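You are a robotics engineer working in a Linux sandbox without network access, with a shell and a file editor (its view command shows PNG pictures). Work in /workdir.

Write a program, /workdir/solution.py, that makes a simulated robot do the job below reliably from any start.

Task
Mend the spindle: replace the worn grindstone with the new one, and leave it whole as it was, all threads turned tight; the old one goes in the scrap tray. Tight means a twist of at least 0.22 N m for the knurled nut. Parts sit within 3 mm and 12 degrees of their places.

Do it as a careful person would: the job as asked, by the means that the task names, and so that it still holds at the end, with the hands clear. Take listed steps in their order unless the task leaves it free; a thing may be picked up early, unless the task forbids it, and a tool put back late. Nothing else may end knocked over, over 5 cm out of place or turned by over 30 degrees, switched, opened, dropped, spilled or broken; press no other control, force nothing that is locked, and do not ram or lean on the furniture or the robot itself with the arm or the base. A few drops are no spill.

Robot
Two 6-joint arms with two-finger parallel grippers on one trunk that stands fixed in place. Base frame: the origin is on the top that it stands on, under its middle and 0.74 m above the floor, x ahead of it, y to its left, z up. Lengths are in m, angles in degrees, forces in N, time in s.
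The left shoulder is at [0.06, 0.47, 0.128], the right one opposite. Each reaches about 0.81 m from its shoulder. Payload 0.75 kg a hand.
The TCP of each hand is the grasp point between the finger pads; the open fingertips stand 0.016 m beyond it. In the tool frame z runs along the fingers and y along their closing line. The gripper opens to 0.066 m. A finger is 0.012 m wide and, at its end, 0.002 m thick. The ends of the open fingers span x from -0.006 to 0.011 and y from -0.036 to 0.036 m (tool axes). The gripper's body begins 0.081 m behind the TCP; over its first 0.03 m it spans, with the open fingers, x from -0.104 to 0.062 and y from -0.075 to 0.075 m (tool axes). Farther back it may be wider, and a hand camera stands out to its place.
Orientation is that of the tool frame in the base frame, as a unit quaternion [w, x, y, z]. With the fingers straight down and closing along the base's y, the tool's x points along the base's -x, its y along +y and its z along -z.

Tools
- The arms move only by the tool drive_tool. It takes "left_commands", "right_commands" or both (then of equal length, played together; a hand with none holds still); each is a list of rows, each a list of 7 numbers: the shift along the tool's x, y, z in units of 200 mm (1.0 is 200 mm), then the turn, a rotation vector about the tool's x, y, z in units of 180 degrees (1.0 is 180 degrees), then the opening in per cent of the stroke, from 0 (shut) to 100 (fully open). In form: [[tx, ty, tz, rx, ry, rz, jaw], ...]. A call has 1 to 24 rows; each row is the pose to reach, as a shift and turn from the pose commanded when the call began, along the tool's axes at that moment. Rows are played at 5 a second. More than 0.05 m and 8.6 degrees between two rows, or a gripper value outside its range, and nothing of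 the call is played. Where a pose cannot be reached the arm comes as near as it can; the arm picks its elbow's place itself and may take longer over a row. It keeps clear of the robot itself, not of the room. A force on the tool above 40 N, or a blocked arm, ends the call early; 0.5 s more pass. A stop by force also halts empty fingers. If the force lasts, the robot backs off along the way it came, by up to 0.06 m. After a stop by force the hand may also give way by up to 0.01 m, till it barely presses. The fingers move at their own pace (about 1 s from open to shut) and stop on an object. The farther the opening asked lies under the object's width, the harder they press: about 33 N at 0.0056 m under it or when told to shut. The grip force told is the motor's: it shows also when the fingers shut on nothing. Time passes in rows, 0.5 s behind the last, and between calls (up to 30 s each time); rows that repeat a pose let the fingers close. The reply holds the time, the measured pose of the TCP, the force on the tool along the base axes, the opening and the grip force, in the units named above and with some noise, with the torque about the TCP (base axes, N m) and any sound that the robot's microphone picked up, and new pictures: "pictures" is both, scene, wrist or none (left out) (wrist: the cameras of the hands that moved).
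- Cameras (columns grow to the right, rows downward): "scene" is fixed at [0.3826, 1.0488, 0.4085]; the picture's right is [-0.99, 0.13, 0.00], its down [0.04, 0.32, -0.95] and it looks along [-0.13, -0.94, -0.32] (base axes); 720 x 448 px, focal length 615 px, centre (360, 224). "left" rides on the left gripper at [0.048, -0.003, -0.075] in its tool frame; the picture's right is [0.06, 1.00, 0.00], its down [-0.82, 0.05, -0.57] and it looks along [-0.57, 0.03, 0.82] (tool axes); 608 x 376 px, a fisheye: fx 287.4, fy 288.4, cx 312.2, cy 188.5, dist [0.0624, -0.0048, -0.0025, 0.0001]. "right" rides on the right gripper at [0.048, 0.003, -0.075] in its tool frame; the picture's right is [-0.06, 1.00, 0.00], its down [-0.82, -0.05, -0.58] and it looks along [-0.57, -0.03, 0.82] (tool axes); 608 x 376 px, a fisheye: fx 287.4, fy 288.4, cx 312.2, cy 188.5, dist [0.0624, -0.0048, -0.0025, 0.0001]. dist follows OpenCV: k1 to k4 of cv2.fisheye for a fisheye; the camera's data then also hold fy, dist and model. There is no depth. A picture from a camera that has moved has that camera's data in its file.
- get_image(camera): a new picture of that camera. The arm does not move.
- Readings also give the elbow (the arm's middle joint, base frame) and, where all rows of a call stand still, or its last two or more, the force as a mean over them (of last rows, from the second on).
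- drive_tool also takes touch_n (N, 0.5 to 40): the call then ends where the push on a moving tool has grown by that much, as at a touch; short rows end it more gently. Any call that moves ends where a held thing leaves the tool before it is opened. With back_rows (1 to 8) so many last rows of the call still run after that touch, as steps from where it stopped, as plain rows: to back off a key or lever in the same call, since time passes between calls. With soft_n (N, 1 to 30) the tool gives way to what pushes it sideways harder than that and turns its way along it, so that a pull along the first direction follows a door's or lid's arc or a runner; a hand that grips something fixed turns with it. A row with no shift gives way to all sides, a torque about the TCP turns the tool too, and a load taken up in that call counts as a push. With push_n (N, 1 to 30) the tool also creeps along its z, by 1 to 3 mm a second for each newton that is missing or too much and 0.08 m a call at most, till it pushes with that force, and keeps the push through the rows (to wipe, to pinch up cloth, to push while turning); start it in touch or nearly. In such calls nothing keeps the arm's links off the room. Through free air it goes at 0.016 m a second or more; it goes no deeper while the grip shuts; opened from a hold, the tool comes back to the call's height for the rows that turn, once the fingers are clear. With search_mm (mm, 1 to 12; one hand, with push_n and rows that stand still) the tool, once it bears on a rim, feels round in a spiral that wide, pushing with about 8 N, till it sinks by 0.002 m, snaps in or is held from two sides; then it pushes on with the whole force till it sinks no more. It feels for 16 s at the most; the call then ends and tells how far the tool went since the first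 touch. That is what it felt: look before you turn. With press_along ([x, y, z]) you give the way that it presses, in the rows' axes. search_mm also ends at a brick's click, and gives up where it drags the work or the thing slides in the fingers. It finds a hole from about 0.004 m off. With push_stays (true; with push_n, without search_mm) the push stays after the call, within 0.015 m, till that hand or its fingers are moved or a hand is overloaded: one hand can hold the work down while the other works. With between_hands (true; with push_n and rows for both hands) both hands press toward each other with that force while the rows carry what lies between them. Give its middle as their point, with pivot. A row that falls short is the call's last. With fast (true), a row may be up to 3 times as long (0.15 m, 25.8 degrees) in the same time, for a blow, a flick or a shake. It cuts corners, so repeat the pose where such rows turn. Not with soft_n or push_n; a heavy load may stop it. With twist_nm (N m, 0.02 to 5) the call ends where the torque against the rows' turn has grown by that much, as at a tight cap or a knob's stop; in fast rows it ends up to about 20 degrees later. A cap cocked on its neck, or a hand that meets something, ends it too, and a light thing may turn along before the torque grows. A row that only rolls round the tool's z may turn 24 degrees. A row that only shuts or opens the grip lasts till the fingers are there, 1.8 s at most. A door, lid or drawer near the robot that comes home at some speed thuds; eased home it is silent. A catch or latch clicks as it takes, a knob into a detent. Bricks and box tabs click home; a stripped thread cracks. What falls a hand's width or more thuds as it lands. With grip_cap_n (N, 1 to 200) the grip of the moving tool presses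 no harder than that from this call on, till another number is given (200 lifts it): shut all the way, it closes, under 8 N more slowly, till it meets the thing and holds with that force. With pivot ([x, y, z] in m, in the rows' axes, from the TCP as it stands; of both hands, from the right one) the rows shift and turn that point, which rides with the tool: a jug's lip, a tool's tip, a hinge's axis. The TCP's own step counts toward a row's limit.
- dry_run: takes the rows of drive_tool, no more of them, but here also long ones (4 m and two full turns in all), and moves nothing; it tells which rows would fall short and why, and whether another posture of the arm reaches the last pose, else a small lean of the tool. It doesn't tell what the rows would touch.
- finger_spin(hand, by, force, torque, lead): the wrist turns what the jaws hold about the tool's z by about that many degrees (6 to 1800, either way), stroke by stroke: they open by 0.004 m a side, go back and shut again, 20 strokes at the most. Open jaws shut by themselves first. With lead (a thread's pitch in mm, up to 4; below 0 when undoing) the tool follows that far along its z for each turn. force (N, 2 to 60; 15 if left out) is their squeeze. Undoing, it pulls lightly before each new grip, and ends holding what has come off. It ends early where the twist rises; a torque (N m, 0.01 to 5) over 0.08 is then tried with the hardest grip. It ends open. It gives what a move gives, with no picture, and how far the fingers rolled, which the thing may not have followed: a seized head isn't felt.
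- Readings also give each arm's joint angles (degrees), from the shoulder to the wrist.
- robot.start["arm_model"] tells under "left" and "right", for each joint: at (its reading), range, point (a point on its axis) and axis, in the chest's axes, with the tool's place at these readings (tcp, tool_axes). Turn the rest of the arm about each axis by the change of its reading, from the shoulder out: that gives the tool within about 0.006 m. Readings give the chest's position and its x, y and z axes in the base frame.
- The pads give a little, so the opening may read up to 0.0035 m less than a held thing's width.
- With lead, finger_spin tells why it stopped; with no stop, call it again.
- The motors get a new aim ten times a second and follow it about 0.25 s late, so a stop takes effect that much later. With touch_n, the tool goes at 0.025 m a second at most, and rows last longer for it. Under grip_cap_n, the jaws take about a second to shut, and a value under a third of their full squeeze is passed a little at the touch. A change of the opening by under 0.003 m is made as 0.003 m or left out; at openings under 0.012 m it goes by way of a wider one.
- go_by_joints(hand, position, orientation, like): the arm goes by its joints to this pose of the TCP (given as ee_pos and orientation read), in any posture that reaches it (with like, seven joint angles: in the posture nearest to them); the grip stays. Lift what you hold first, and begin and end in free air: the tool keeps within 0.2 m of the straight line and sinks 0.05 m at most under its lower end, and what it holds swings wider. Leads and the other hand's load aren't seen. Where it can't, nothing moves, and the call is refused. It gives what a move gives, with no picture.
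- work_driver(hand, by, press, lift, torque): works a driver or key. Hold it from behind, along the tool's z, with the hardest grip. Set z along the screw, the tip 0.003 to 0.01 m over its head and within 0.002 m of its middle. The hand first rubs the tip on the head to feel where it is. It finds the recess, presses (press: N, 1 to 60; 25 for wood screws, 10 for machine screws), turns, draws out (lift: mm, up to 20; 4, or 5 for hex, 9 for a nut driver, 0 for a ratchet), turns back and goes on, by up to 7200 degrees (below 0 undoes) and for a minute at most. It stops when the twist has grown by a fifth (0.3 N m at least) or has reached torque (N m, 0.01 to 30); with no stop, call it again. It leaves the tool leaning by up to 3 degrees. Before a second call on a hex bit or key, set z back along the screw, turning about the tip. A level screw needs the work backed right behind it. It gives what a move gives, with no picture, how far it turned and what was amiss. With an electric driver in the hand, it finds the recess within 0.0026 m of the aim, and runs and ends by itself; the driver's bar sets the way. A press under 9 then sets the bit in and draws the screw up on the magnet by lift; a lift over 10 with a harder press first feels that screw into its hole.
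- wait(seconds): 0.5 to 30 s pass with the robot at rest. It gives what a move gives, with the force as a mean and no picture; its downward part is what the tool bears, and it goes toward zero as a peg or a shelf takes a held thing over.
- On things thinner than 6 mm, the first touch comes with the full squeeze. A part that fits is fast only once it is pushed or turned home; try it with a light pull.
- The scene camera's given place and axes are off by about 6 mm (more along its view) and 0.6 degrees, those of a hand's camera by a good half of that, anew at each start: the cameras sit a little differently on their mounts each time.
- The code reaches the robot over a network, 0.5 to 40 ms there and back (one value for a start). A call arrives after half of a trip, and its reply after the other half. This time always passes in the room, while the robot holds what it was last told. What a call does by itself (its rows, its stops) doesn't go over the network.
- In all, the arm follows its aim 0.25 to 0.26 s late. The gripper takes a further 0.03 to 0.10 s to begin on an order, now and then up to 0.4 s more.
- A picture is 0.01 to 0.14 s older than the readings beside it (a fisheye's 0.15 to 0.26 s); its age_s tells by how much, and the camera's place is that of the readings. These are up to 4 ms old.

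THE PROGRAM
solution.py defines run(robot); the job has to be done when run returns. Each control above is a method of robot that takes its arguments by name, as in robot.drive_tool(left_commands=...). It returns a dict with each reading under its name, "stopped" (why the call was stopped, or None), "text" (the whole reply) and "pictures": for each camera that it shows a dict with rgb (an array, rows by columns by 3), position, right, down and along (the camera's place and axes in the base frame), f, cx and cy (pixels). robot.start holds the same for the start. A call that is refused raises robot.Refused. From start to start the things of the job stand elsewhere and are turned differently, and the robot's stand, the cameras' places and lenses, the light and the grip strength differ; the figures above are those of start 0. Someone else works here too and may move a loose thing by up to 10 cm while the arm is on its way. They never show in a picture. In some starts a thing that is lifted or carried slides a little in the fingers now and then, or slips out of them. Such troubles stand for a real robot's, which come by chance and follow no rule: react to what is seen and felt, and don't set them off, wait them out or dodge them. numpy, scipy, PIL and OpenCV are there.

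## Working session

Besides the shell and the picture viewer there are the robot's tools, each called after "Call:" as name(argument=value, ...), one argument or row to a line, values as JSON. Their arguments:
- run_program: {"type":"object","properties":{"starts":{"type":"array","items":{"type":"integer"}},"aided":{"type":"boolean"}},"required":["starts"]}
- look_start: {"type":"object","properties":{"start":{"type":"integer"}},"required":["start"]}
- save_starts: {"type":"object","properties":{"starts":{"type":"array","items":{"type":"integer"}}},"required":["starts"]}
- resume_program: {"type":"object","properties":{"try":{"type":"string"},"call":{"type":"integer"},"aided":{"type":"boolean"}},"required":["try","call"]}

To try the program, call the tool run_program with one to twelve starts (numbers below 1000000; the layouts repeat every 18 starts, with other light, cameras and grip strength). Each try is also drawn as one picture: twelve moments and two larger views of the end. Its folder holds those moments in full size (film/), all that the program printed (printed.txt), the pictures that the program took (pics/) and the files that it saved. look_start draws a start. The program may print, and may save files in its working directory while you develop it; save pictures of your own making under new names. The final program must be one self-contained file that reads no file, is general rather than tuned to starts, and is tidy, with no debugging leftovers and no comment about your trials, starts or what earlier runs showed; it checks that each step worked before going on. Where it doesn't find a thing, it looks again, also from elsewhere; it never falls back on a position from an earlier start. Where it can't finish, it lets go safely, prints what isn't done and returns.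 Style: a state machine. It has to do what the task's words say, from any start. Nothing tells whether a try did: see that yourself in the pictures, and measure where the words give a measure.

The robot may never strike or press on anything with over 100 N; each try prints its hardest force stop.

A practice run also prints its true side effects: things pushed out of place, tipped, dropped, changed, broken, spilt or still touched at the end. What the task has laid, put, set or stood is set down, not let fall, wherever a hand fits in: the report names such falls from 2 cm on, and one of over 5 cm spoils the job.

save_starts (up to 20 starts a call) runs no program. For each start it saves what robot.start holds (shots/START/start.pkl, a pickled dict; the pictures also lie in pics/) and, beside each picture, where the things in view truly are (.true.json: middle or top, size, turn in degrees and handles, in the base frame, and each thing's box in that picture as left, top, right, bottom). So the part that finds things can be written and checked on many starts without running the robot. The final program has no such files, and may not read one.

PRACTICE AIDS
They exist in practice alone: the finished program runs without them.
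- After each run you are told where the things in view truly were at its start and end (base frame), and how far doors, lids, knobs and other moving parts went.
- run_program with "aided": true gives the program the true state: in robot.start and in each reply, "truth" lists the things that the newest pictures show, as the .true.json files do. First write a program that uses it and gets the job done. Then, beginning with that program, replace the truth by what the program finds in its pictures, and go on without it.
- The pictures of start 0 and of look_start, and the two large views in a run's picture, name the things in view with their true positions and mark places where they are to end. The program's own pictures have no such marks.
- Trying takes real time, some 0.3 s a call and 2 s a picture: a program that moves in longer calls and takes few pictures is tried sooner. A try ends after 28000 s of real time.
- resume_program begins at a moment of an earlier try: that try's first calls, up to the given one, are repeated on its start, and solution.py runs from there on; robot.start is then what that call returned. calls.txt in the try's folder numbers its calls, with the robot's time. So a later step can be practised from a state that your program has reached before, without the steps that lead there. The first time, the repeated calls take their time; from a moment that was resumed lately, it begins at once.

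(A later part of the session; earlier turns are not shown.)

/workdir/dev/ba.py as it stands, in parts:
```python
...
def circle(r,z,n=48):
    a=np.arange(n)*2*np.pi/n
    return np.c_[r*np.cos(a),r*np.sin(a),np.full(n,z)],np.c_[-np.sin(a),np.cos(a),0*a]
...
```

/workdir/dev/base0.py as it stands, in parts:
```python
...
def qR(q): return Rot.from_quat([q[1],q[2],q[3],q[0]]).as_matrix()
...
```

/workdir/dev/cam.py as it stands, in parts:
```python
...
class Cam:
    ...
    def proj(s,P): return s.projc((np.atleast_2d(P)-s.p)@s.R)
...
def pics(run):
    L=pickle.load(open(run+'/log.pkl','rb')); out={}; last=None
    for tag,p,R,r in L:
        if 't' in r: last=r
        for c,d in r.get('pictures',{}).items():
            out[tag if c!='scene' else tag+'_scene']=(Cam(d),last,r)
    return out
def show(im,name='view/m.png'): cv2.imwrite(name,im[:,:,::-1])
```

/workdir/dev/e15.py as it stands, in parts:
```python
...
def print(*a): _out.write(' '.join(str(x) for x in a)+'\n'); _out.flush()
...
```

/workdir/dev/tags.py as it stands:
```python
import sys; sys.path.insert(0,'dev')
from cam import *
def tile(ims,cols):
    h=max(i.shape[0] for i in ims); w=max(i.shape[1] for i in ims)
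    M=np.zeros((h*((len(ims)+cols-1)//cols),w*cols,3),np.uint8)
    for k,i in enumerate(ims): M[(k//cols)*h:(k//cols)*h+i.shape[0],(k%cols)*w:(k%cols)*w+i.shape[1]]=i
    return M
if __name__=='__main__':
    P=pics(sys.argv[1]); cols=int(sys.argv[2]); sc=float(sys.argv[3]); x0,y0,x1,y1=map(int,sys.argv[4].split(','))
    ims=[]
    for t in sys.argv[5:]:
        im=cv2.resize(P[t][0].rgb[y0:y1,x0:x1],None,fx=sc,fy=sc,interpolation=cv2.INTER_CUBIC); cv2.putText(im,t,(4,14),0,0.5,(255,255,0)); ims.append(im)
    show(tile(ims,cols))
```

```bash
cd /workdir; cut -c1-150 runs/017_start0/out.txt | grep -v '^back\|^right\|^chest' | head -90;  python3 dev/tags.py runs/017_start0 4 1.0 130,0,490,280 gover gopen ggrip glift gabove gins215 gins155 gend
```

```text
open 811.5 [0.2504 0.1824 0.1876] j6 -114.7 F [0.9, -0.2, -3.3] T [-0.12, -0.01, -0.03] 0.066 0.0 None []
sync       t=813.9 p=[0.2499 0.1812 0.2103] err=[-0.1  1.2 -9.7] rerr=[1.4 0.8 0. ] F=[-0.9, 1.3, -2.8] T=[-0.19, -0.09, -0.04] w=0.066 g=0.1 stop=Non
           t=815.8 p=[0.3322 0.3178 0.213 ] err=[-0.8 -3.2 -7. ] rerr=[0.8 1.1 0. ] F=[5.2, -3.0, 2.3] T=[0.09, 0.18, 0.01] w=0.066 g=0.1 stop=None
      wheel guard [0.33, 0.318, 0.068] yaw -121.0 tilt 0 [0.0, 0.135]
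           t=817.1 p=[0.3323 0.3192 0.138 ] err=[-0.7 -1.8  1. ] rerr=[ 0.3  0.3 -0.1] F=[-0.1, 0.0, 2.8] T=[0.09, 0.13, 0.01] w=0.066 g=0.0 stop=None
      wheel guard [0.33, 0.318, 0.068] yaw -121.0 tilt 0 [0.0, 0.135]
shut       t=818.9 p=[0.3323 0.3194 0.137 ] err=[-0.7 -1.6 -0. ] rerr=[ 0.2  0.2 -0.2] F=[1.0, -1.0, 7.8] T=[0.32, 0.09, 0.02] w=0.025 g=32.6 stop=Non
      wheel guard [0.33, 0.318, 0.068] yaw -121.0 tilt 0 [0.0, 0.135]
           t=820.6 p=[0.3328 0.3217 0.2711] err=[-0.2  0.7 -8.9] rerr=[ 0.8  1.3 -0.1] F=[-2.4, 2.2, -5.8] T=[-0.14, -0.11, 0.01] w=0.025 g=32.3 stop=
      wheel guard [0.329, 0.32, 0.202] yaw -121.0 tilt 1 [0.133, 0.27]
           t=822.5 p=[0.2508 0.1831 0.274 ] err=[ 0.3  3.1 -6. ] rerr=[0.9 0.7 0.1] F=[-2.8, 5.0, -7.2] T=[-0.14, -0.15, 0.0] w=0.025 g=32.8 stop=None
      wheel guard [0.246, 0.181, 0.204] yaw -135.0 tilt 1 [0.136, 0.273]
ins        t=823.8 p=[0.2516 0.1804 0.2556] err=[ 1.1  0.4 -4.4] rerr=[0.8 0.7 0.2] F=[1.3, -1.6, 1.7] T=[0.22, 0.11, 0.02] w=0.025 g=32.6 stop=None
      wheel guard [0.247, 0.178, 0.186] yaw -134.0 tilt 1 [0.118, 0.254]
ins        t=824.9 p=[0.2519 0.1799 0.2394] err=[ 1.4 -0.1 -5.6] rerr=[0.8 0.8 0.2] F=[2.5, -3.0, 1.0] T=[0.2, 0.11, -0.03] w=0.025 g=32.7 stop=None
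      wheel guard [0.247, 0.178, 0.17] yaw -134.0 tilt 1 [0.101, 0.238]
ins        t=826.0 p=[0.2507 0.1803 0.2239] err=[ 0.2  0.3 -6.1] rerr=[1.1 0.9 0.2] F=[2.8, -3.8, 1.0] T=[0.21, 0.04, -0.01] w=0.025 g=32.9 stop=None
      wheel guard [0.246, 0.178, 0.154] yaw -134.0 tilt 1 [0.086, 0.223]
ins        t=827.1 p=[0.2503 0.1807 0.2077] err=[-0.2  0.7 -7.3] rerr=[1.1 0.9 0.2] F=[1.7, -4.5, 1.8] T=[0.19, 0.08, -0.02] w=0.025 g=32.9 stop=None
      wheel guard [0.245, 0.179, 0.138] yaw -134.0 tilt 1 [0.07, 0.206]
ins        t=828.3 p=[0.2501 0.1813 0.1946] err=[-0.4  1.3 -5.4] rerr=[0.8 0.8 0.2] F=[1.8, -2.6, 0.5] T=[0.2, 0.04, -0.03] w=0.025 g=33.0 stop=None
      wheel guard [0.245, 0.179, 0.125] yaw -134.0 tilt 1 [0.057, 0.193]
ins        t=829.4 p=[0.2503 0.1808 0.1817] err=[-0.2  0.8 -3.3] rerr=[0.5 0.5 0.2] F=[0.4, -0.3, 0.8] T=[0.18, 0.09, 0.0] w=0.025 g=33.3 stop=None
      wheel guard [0.246, 0.178, 0.112] yaw -134.0 tilt 1 [0.044, 0.18]
ins        t=830.5 p=[0.2495 0.182  0.1673] err=[-1.   2.  -2.7] rerr=[0.4 0.4 0.2] F=[0.6, -0.5, 1.7] T=[0.19, 0.08, -0.01] w=0.025 g=33.1 stop=None
      wheel guard [0.245, 0.179, 0.098] yaw -134.0 tilt 1 [0.03, 0.166]
ins        t=831.6 p=[0.25   0.1816 0.1541] err=[-0.5  1.6 -0.9] rerr=[0.3 0.4 0.2] F=[0.4, -1.9, 1.4] T=[0.14, 0.01, -0.01] w=0.025 g=32.6 stop=None
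      wheel guard [0.246, 0.178, 0.084] yaw -134.0 tilt 1 [0.016, 0.152]
ins        t=832.7 p=[0.2531 0.1779 0.1492] err=[ 2.6 -2.1  9.2] rerr=[-1.2 -0.9  0.4] F=[1.6, -1.2, 22.3] T=[0.24, 0.16, 0.07] w=0.025 g=33.4 stop=No
      wheel guard [0.249, 0.176, 0.08] yaw -135.0 tilt 1 [0.012, 0.149]
open       t=834.2 p=[0.2494 0.179  0.1422] err=[-1.1 -1.   2.2] rerr=[-0.3 -0.2 -0. ] F=[-1.2, -0.7, 12.1] T=[0.13, -0.21, 0.09] w=0.0655 g=0.1 stop=
      wheel guard [0.249, 0.179, 0.081] yaw -135.0 tilt 2 [0.012, 0.15]
           t=835.6 p=[0.2488 0.1803 0.2087] err=[ -1.7   0.3 -11.3] rerr=[ 1.8  1.3 -0. ] F=[-0.9, 0.2, -3.9] T=[-0.15, -0.09, -0.02] w=0.0658 g=0.1 s
      wheel guard [0.248, 0.177, 0.081] yaw -134.0 tilt 0 [0.013, 0.148]Traceback (most recent call last):
  File "/workdir/dev/tags.py", line 12, in <module>
    im=cv2.resize(P[t][0].rgb[y0:y1,x0:x1],None,fx=sc,fy=sc,interpolation=cv2.INTER_CUBIC); cv2.putText(im,t,(4,14),0,0.5,(255,255,0)); ims.append(im)
                  ~^^^
KeyError: 'gins215'
```

View /workdir/view/m.png

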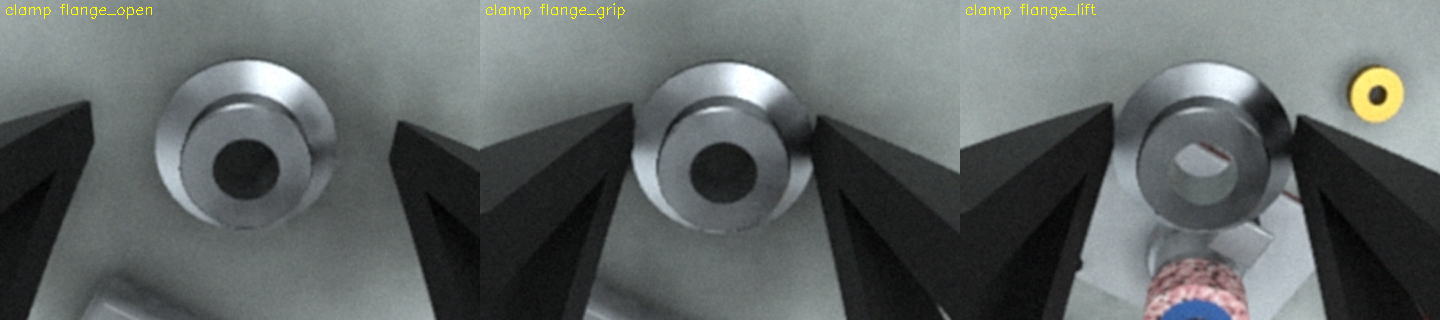

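```bash
cd /workdir; python3 - <<'EOF'
import sys; sys.path.insert(0,'dev')
from cam import *
print(list(pics('runs/017_start0')))
EOF
python3 dev/tags.py runs/017_start0 4 1.05 130,0,490,280 gover gopen ggrip glift gabove gins214 gins154 gend
```

```text
['gover', 'gopen', 'ggrip', 'glift', 'gabove', 'gins260', 'gins245', 'gins229', 'gins214', 'gins199', 'gins184', 'gins169', 'gins154', 'gins139', 'gopen2', 'gend']
```

View /workdir/view/m.png

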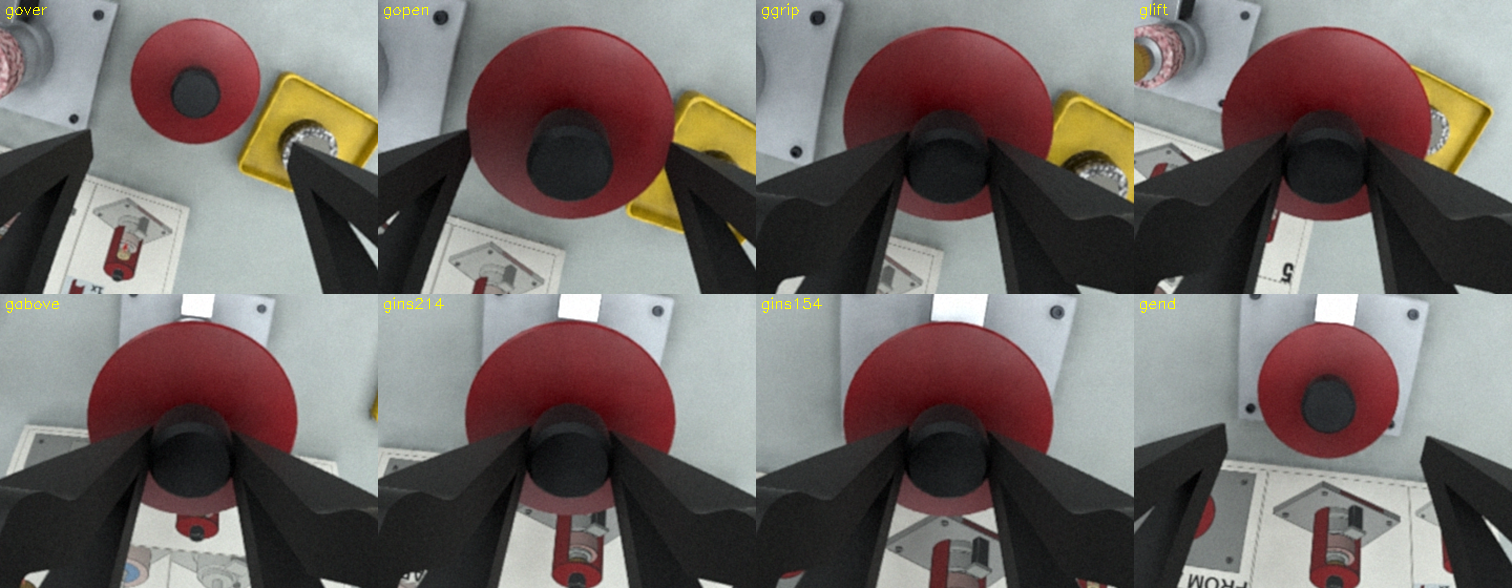

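```bash
cd /workdir
cat > dev/surv.py <<'EOF'
import sys; sys.path.insert(0,'dev')
from cam import *
from tags import tile
import glob
def runs():
    d={}
    for r in glob.glob('runs/009_start*')+glob.glob('runs/010_start*'): d[int(r.split('start')[1])]=r
    return dict(sorted(d.items()))
if __name__=='__main__':
    R=runs(); ims=[]
    for s in map(int,sys.argv[1:]):
        P=pics(R[s])
        for t in ('left0','left1','left2','right0','right1','right2'):
            im=cv2.resize(P[t][0].rgb,None,fx=.5,fy=.5,interpolation=cv2.INTER_AREA); cv2.putText(im,f'{s} {t}',(4,180),0,0.5,(255,255,0)); ims.append(im)
    show(tile(ims,6))
EOF
python3 dev/surv.py 0 1 2 3 13 17
```

```text
(no output)
```

View /workdir/view/m.png

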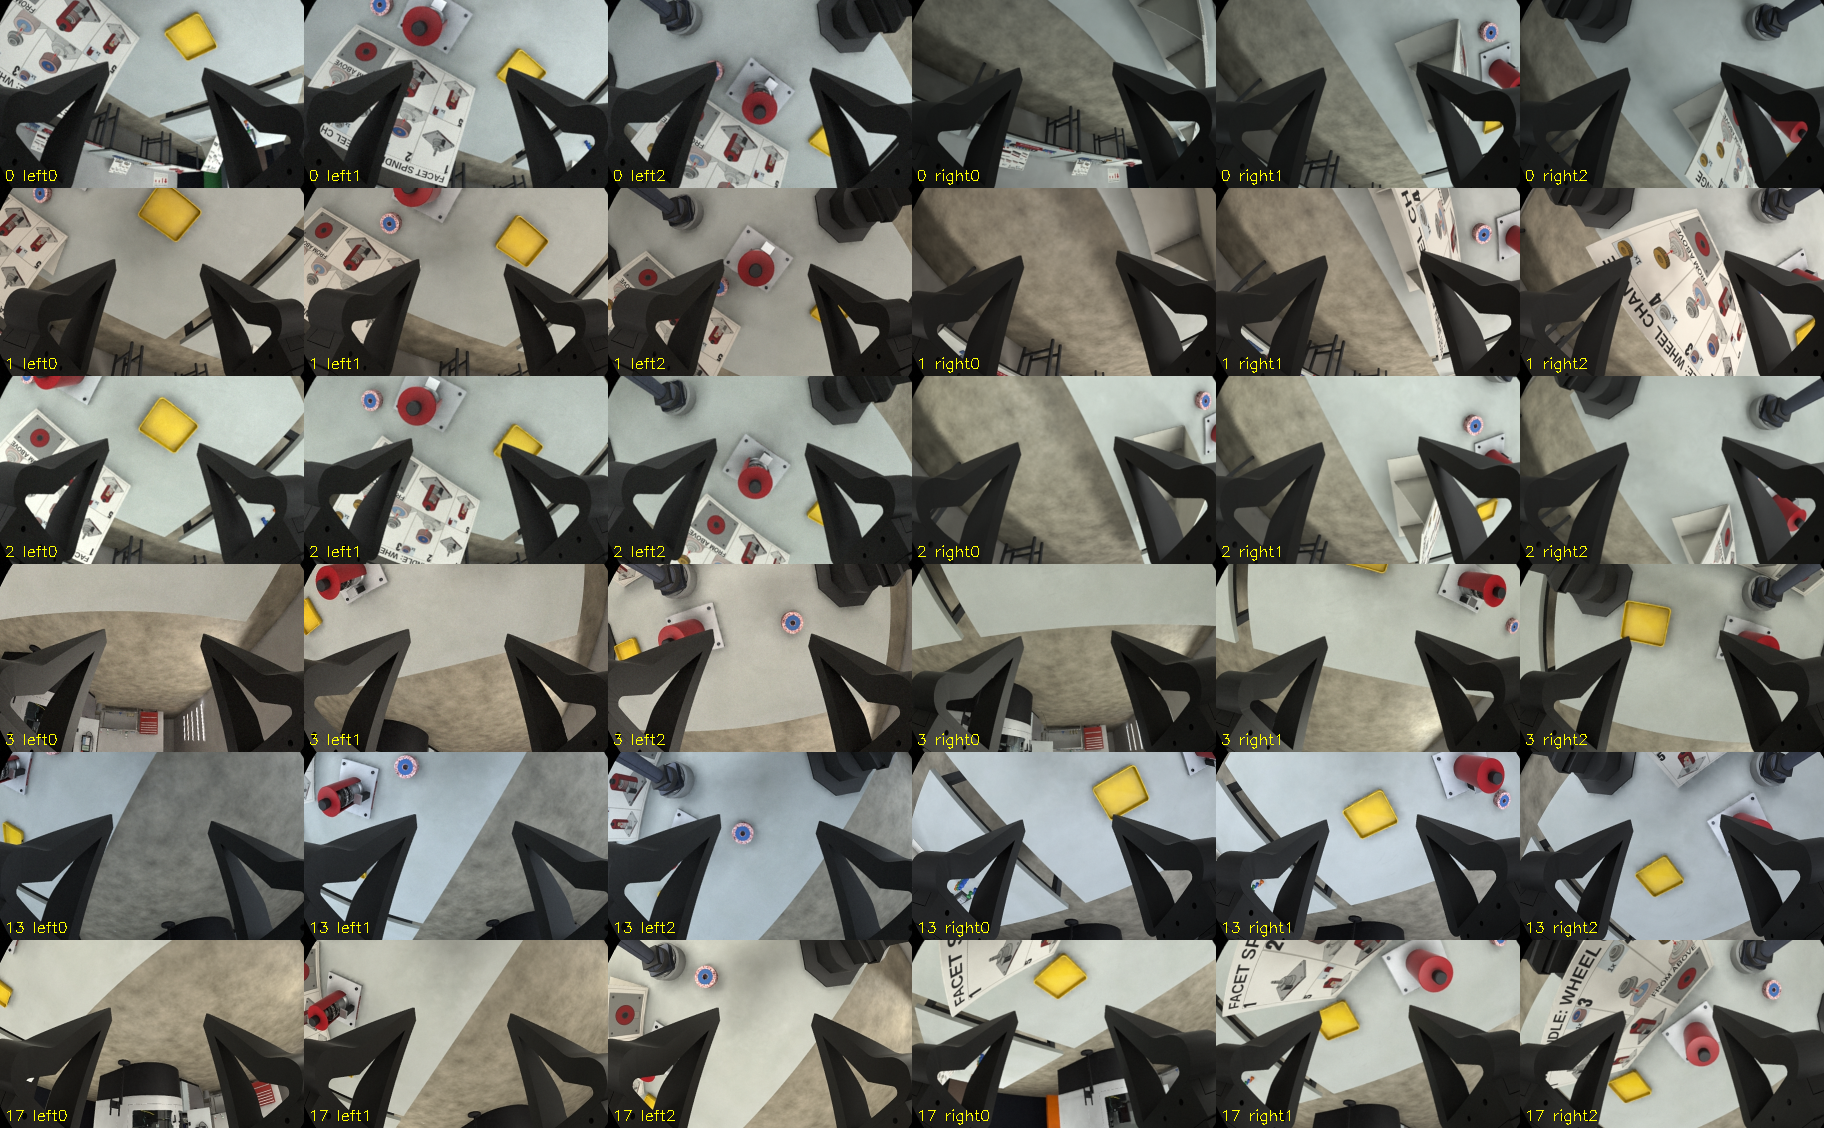

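```bash
cd /workdir; cat > /tmp/a.py <<'EOF'
import sys; sys.path.insert(0,'dev')
from surv import *
for s,r in runs().items():
    P=pics(r); st=pickle.load(open(f'shots/{s}/start.pkl','rb')); o=f'{s:2d}'
    for side in ('left','right'):
        im=P[side+'2'][0].rgb; t=np.percentile(im[20:120,200:420].reshape(-1,3),70,axis=0)
        f=np.median(im[200:240,100:130].reshape(-1,3),axis=0)
        s0=st['pictures'][side]['rgb']
        g=im[40:100,280:340].astype(float).mean(2); n=np.median(abs(g-cv2.GaussianBlur(g,(0,0),2)))*1.48
        o+=f' | table {t.astype(int)} finger {f.mean():.0f} noise {n:.1f} start mean {s0.mean():.0f} p90 {np.percentile(s0,90):.0f} p99 {np.percentile(s0,99):.0f}'
    print(o)
EOF
python3 /tmp/a.py
```

```text
 0 | table [159 168 167] finger 34 noise 2.1 start mean 126 p90 208 p99 228 | table [147 159 156] finger 28 noise 0.6 start mean 78 p90 137 p99 171
 1 | table [152 150 141] finger 32 noise 1.8 start mean 120 p90 190 p99 216 | table [199 196 187] finger 43 noise 4.7 start mean 95 p90 158 p99 206
 2 | table [172 182 173] finger 38 noise 2.0 start mean 126 p90 197 p99 233 | table [186 195 187] finger 36 noise 0.6 start mean 99 p90 184 p99 198
 3 | table [187 183 170] finger 58 noise 2.2 start mean 133 p90 196 p99 206 | table [160 160 145] finger 37 noise 1.5 start mean 115 p90 175 p99 183
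 4 | table [141 142 133] finger 59 noise 2.1 start mean 94 p90 154 p99 166 | table [255 255 255] finger 83 noise 2.2 start mean 190 p90 255 p99 255
 5 | table [173 172 170] finger 36 noise 1.9 start mean 129 p90 209 p99 228 | table [145 156 158] finger 27 noise 0.6 start mean 80 p90 146 p99 164
 6 | table [163 167 158] finger 75 noise 1.8 start mean 112 p90 162 p99 182 | table [159 166 157] finger 42 noise 2.1 start mean 131 p90 201 p99 211
 7 | table [173 175 173] finger 39 noise 1.0 start mean 115 p90 195 p99 211 | table [170 174 174] finger 30 noise 0.9 start mean 80 p90 135 p99 167
 8 | table [193 189 176] finger 35 noise 1.4 start mean 116 p90 186 p99 207 | table [199 195 184] finger 38 noise 1.0 start mean 111 p90 190 p99 220
 9 | table [157 155 151] finger 46 noise 1.3 start mean 111 p90 170 p99 180 | table [162 156 145] finger 32 noise 2.5 start mean 115 p90 190 p99 199
11 | table [173 179 177] finger 36 noise 0.9 start mean 123 p90 204 p99 217 | table [193 207 208] finger 43 noise 0.6 start mean 100 p90 163 p99 203
13 | table [152 165 172] finger 40 noise 1.4 start mean 117 p90 184 p99 201 | table [164 173 177] finger 36 noise 1.7 start mean 121 p90 194 p99 203
15 | table [147 156 158] finger 43 noise 2.0 start mean 100 p90 162 p99 175 | table [157 169 166] finger 31 noise 1.3 start mean 113 p90 185 p99 196
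16 | table [191 190 185] finger 41 noise 1.5 start mean 136 p90 223 p99 250 | table [191 189 183] finger 41 noise 1.7 start mean 113 p90 194 p99 213
17 | table [184 184 171] finger 40 noise 1.0 start mean 125 p90 207 p99 224 | table [182 181 169] finger 41 noise 7.6 start mean 127 p90 198 p99 217
```

Call:
save_starts(
  starts=[100,101,102,103,104,105,106,107,108,109,110,111,112,113,114,115,116,117,118,119],
)

```text
shots/100: start.pkl, pics/000_scene.true.json, pics/000_right.true.json, pics/000_left.true.json
shots/101: start.pkl, pics/000_scene.true.json, pics/000_right.true.json, pics/000_left.true.json
shots/102: start.pkl, pics/000_scene.true.json, pics/000_right.true.json, pics/000_left.true.json
shots/103: start.pkl, pics/000_scene.true.json, pics/000_right.true.json, pics/000_left.true.json
shots/104: start.pkl, pics/000_scene.true.json, pics/000_right.true.json, pics/000_left.true.json
shots/105: start.pkl, pics/000_scene.true.json, pics/000_right.true.json, pics/000_left.true.json
shots/106: start.pkl, pics/000_scene.true.json, pics/000_right.true.json, pics/000_left.true.json
shots/107: start.pkl, pics/000_scene.true.json, pics/000_right.true.json, pics/000_left.true.json
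shots/108: start.pkl, pics/000_scene.true.json, pics/000_right.true.json, pics/000_left.true.json
shots/109: start.pkl, pics/000_scene.true.json, pics/000_right.true.json, pics/000_left.true.json
shots/110: start.pkl, pics/000_scene.true.json, pics/000_right.true.json, pics/000_left.true.json
shots/111: start.pkl, pics/000_scene.true.json, pics/000_right.true.json, pics/000_left.true.json
shots/112: start.pkl, pics/000_scene.true.json, pics/000_right.true.json, pics/000_left.true.json
shots/113: start.pkl, pics/000_scene.true.json, pics/000_right.true.json, pics/000_left.true.json
shots/114: start.pkl, pics/000_scene.true.json, pics/000_right.true.json, pics/000_left.true.json
shots/115: start.pkl, pics/000_scene.true.json, pics/000_right.true.json, pics/000_left.true.json
shots/116: start.pkl, pics/000_scene.true.json, pics/000_right.true.json, pics/000_left.true.json
shots/117: start.pkl, pics/000_scene.true.json, pics/000_right.true.json, pics/000_left.true.json
shots/118: start.pkl, pics/000_scene.true.json, pics/000_right.true.json, pics/000_left.true.json
shots/119: start.pkl, pics/000_scene.true.json, pics/000_right.true.json, pics/000_left.true.json
```

Call:
save_starts(
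  starts=[120,121,122,123,124,125,126,127,128,129,130,131,132,133,134,135,136,137,138,139],
)

```text
shots/120: start.pkl, pics/000_scene.true.json, pics/000_right.true.json, pics/000_left.true.json
shots/121: start.pkl, pics/000_scene.true.json, pics/000_right.true.json, pics/000_left.true.json
shots/122: start.pkl, pics/000_scene.true.json, pics/000_right.true.json, pics/000_left.true.json
shots/123: start.pkl, pics/000_scene.true.json, pics/000_right.true.json, pics/000_left.true.json
shots/124: start.pkl, pics/000_scene.true.json, pics/000_right.true.json, pics/000_left.true.json
shots/125: start.pkl, pics/000_scene.true.json, pics/000_right.true.json, pics/000_left.true.json
shots/126: start.pkl, pics/000_scene.true.json, pics/000_right.true.json, pics/000_left.true.json
shots/127: start.pkl, pics/000_scene.true.json, pics/000_right.true.json, pics/000_left.true.json
shots/128: start.pkl, pics/000_scene.true.json, pics/000_right.true.json, pics/000_left.true.json
shots/129: start.pkl, pics/000_scene.true.json, pics/000_right.true.json, pics/000_left.true.json
shots/130: start.pkl, pics/000_scene.true.json, pics/000_right.true.json, pics/000_left.true.json
shots/131: start.pkl, pics/000_scene.true.json, pics/000_right.true.json, pics/000_left.true.json
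shots/132: start.pkl, pics/000_scene.true.json, pics/000_right.true.json, pics/000_left.true.json
shots/133: start.pkl, pics/000_scene.true.json, pics/000_right.true.json, pics/000_left.true.json
shots/134: start.pkl, pics/000_scene.true.json, pics/000_right.true.json, pics/000_left.true.json
shots/135: start.pkl, pics/000_scene.true.json, pics/000_right.true.json, pics/000_left.true.json
shots/136: start.pkl, pics/000_scene.true.json, pics/000_right.true.json, pics/000_left.true.json
shots/137: start.pkl, pics/000_scene.true.json, pics/000_right.true.json, pics/000_left.true.json
shots/138: start.pkl, pics/000_scene.true.json, pics/000_right.true.json, pics/000_left.true.json
shots/139: start.pkl, pics/000_scene.true.json, pics/000_right.true.json, pics/000_left.true.json
```

```bash
cd /workdir; cat > /tmp/a.py <<'EOF'
import sys; sys.path.insert(0,'dev')
from surv import *
rows=[]
for s in list(range(18))+list(range(100,140)):
    st=pickle.load(open(f'shots/{s}/start.pkl','rb'))
    for side in ('left','right','scene'):
        s0=st['pictures'][side]['rgb']; g=s0.astype(float).mean(2); hp=abs(g-cv2.GaussianBlur(g,(0,0),2))
        rows.append((s,side,s0.mean(),(s0.min(2)>=250).mean(),np.percentile(s0,95),np.median(hp[g>80])*1.48))
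print('sat',[(r[0],r[1],round(r[3],2)) for r in rows if r[3]>0.03])
print('dark',[(r[0],r[1],round(r[4])) for r in rows if r[4]<140])
print('noisy',[(r[0],r[1],round(r[5],1)) for r in rows if r[5]>5.5])
for s in (100,118,136,101,119):
    T=json.load(open(f'shots/{s}/pics/000_scene.true.json'))['things']; print(s,s%18,[(t['name'][:5],t['centre'][:2],t['yaw']) for t in T if 'centre' in t and t['name'][:3] in('new','whe','lea','scr')])
EOF
python3 /tmp/a.py
```

```text
sat [(4, 'right', np.float64(0.45)), (110, 'scene', np.float64(0.03))]
dark []
noisy []
100 10 [('new g', [0.133, 0.004], 78.0), ('wheel', [0.248, 0.177], -135.0), ('scrap', [0.453, 0.396], -135.0)]
118 10 [('new g', [0.133, 0.004], 78.0), ('wheel', [0.248, 0.177], -135.0), ('scrap', [0.453, 0.396], -135.0)]
136 10 [('new g', [0.133, 0.004], 78.0), ('wheel', [0.248, 0.177], -135.0), ('scrap', [0.453, 0.396], -135.0)]
101 11 [('new g', [0.029, -0.114], -49.0), ('wheel', [0.177, 0.106], -135.0), ('scrap', [0.382, 0.325], -135.0), ('leafl', [0.435, 0.031], -138.0)]
119 11 [('new g', [0.029, -0.114], -49.0), ('wheel', [0.177, 0.106], -135.0), ('scrap', [0.382, 0.325], -135.0), ('leafl', [0.435, 0.031], -138.0)]
```

```bash
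cd /workdir; cat > /tmp/a.py <<'EOF'
import sys; sys.path.insert(0,'dev')
from surv import *
R=runs(); ims=[]
st=pickle.load(open('shots/0/start.pkl','rb')); d=st['pictures']['left']; print({k:v for k,v in d.items() if k!='rgb'}); print(st['arm_model']['left'] if len(str(st['arm_model']['left']))<1500 else str(st['arm_model']['left'])[:1500]); print([k for k in st])
for s,side in ((3,'left'),(4,'right'),(8,'left'),(17,'right')):
    P=pics(R[s]); c,last,r=P[side+'2']
    im=np.max([P[side+str(k)][0].rgb for k in range(3)],axis=0)
    Rt=qR(r[side+'_orientation']); p=np.array(r[side+'_ee_pos'])
    print(s,side,np.round((c.p-p)@Rt*1000,1),np.round(Rot.from_matrix(Rt.T@c.R).as_rotvec(degrees=True),2))
    im=(255*(im/255.)**.6).astype(np.uint8)
    big=cv2.resize(im,None,fx=4,fy=4,interpolation=cv2.INTER_CUBIC)
    for u in c.proj(np.array([[x,y,.016] for x in(-.006,.006) for y in(-.033,.033,-.035,.035)])@Rt.T+p): cv2.circle(big,(int(u[0]*4+2),int(u[1]*4+2)),2,(255,0,0),-1)
    ims.append(np.hstack([big[400:760,640:1000],big[400:760,1500:1860]]))
show(tile(ims,2))
EOF
python3 /tmp/a.py
```

```text
{'position': array([0.2164, 0.4014, 0.3656]), 'right': array([-0.06  ,  0.9982,  0.0079]), 'down': array([0.8225, 0.045 , 0.567 ]), 'along': array([ 0.5656,  0.0405, -0.8237]), 'f': 287.4, 'cx': 312.2, 'cy': 188.5, 'fy': 288.4, 'dist': array([ 0.0624, -0.0048, -0.0025,  0.0001]), 'model': 'fisheye', 'age_s': 0.161}
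{'at': [17.9, -25.62, 0.0, 102.49, -0.14, 103.8, 17.82], 'range': [[-175.0, 175.0], [-104.0, 70.0], [0.0, 0.0], [2.0, 178.0], [-175.0, 175.0], [-105.0, 126.0], [-175.0, 175.0]], 'point': [[0.06, 0.47, -0.048], [0.06, 0.47, 0.0], [0.06, 0.47, 0.0], [-0.0124, 0.4934, 0.2963], [0.173, 0.4335, 0.3417], [0.2656, 0.4036, 0.3645], [0.2646, 0.4042, 0.2597]], 'axis': [[0.0, 0.0, -1.0], [0.3074, 0.9516, 0.0], [0.0, 0.0, 0.0], [0.3074, 0.9516, 0.0], [-0.9267, 0.2993, -0.2273], [0.3069, 0.9517, 0.0023], [0.0104, -0.0058, 0.9999]], 'slides': [False, False, False, False, False, False, False], 'tcp': [0.2636, 0.4047, 0.1647], 'tool_axes': [[-1.0, 0.0001, 0.0096], [0.0002, 1.0, 0.0058], [-0.0096, 0.0058, -0.9999]]}
['stopped', 'text', 't', 'left_ee_pos', 'left_orientation', 'left_wrist_force', 'left_ft_torque', 'left_width', 'left_gripper_force', 'left_joint angles', 'left_elbow', 'right_ee_pos', 'right_orientation', 'right_wrist_force', 'right_ft_torque', 'right_width', 'right_gripper_force', 'right_joint angles', 'right_elbow', 'chest position', 'chest axes', 'pictures', 'arm_model']
3 left [ 47.2  -3.  -72.6] [-27.94 -26.47  83.65]
4 right [ 48.6   1.9 -75.7] [-26.76 -28.62  90.36]
8 left [ 47.   -2.8 -72.2] [-27.97 -26.29  83.67]
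17 right [ 48.2   3.8 -75.8] [-26.87 -28.32  90.23]
```

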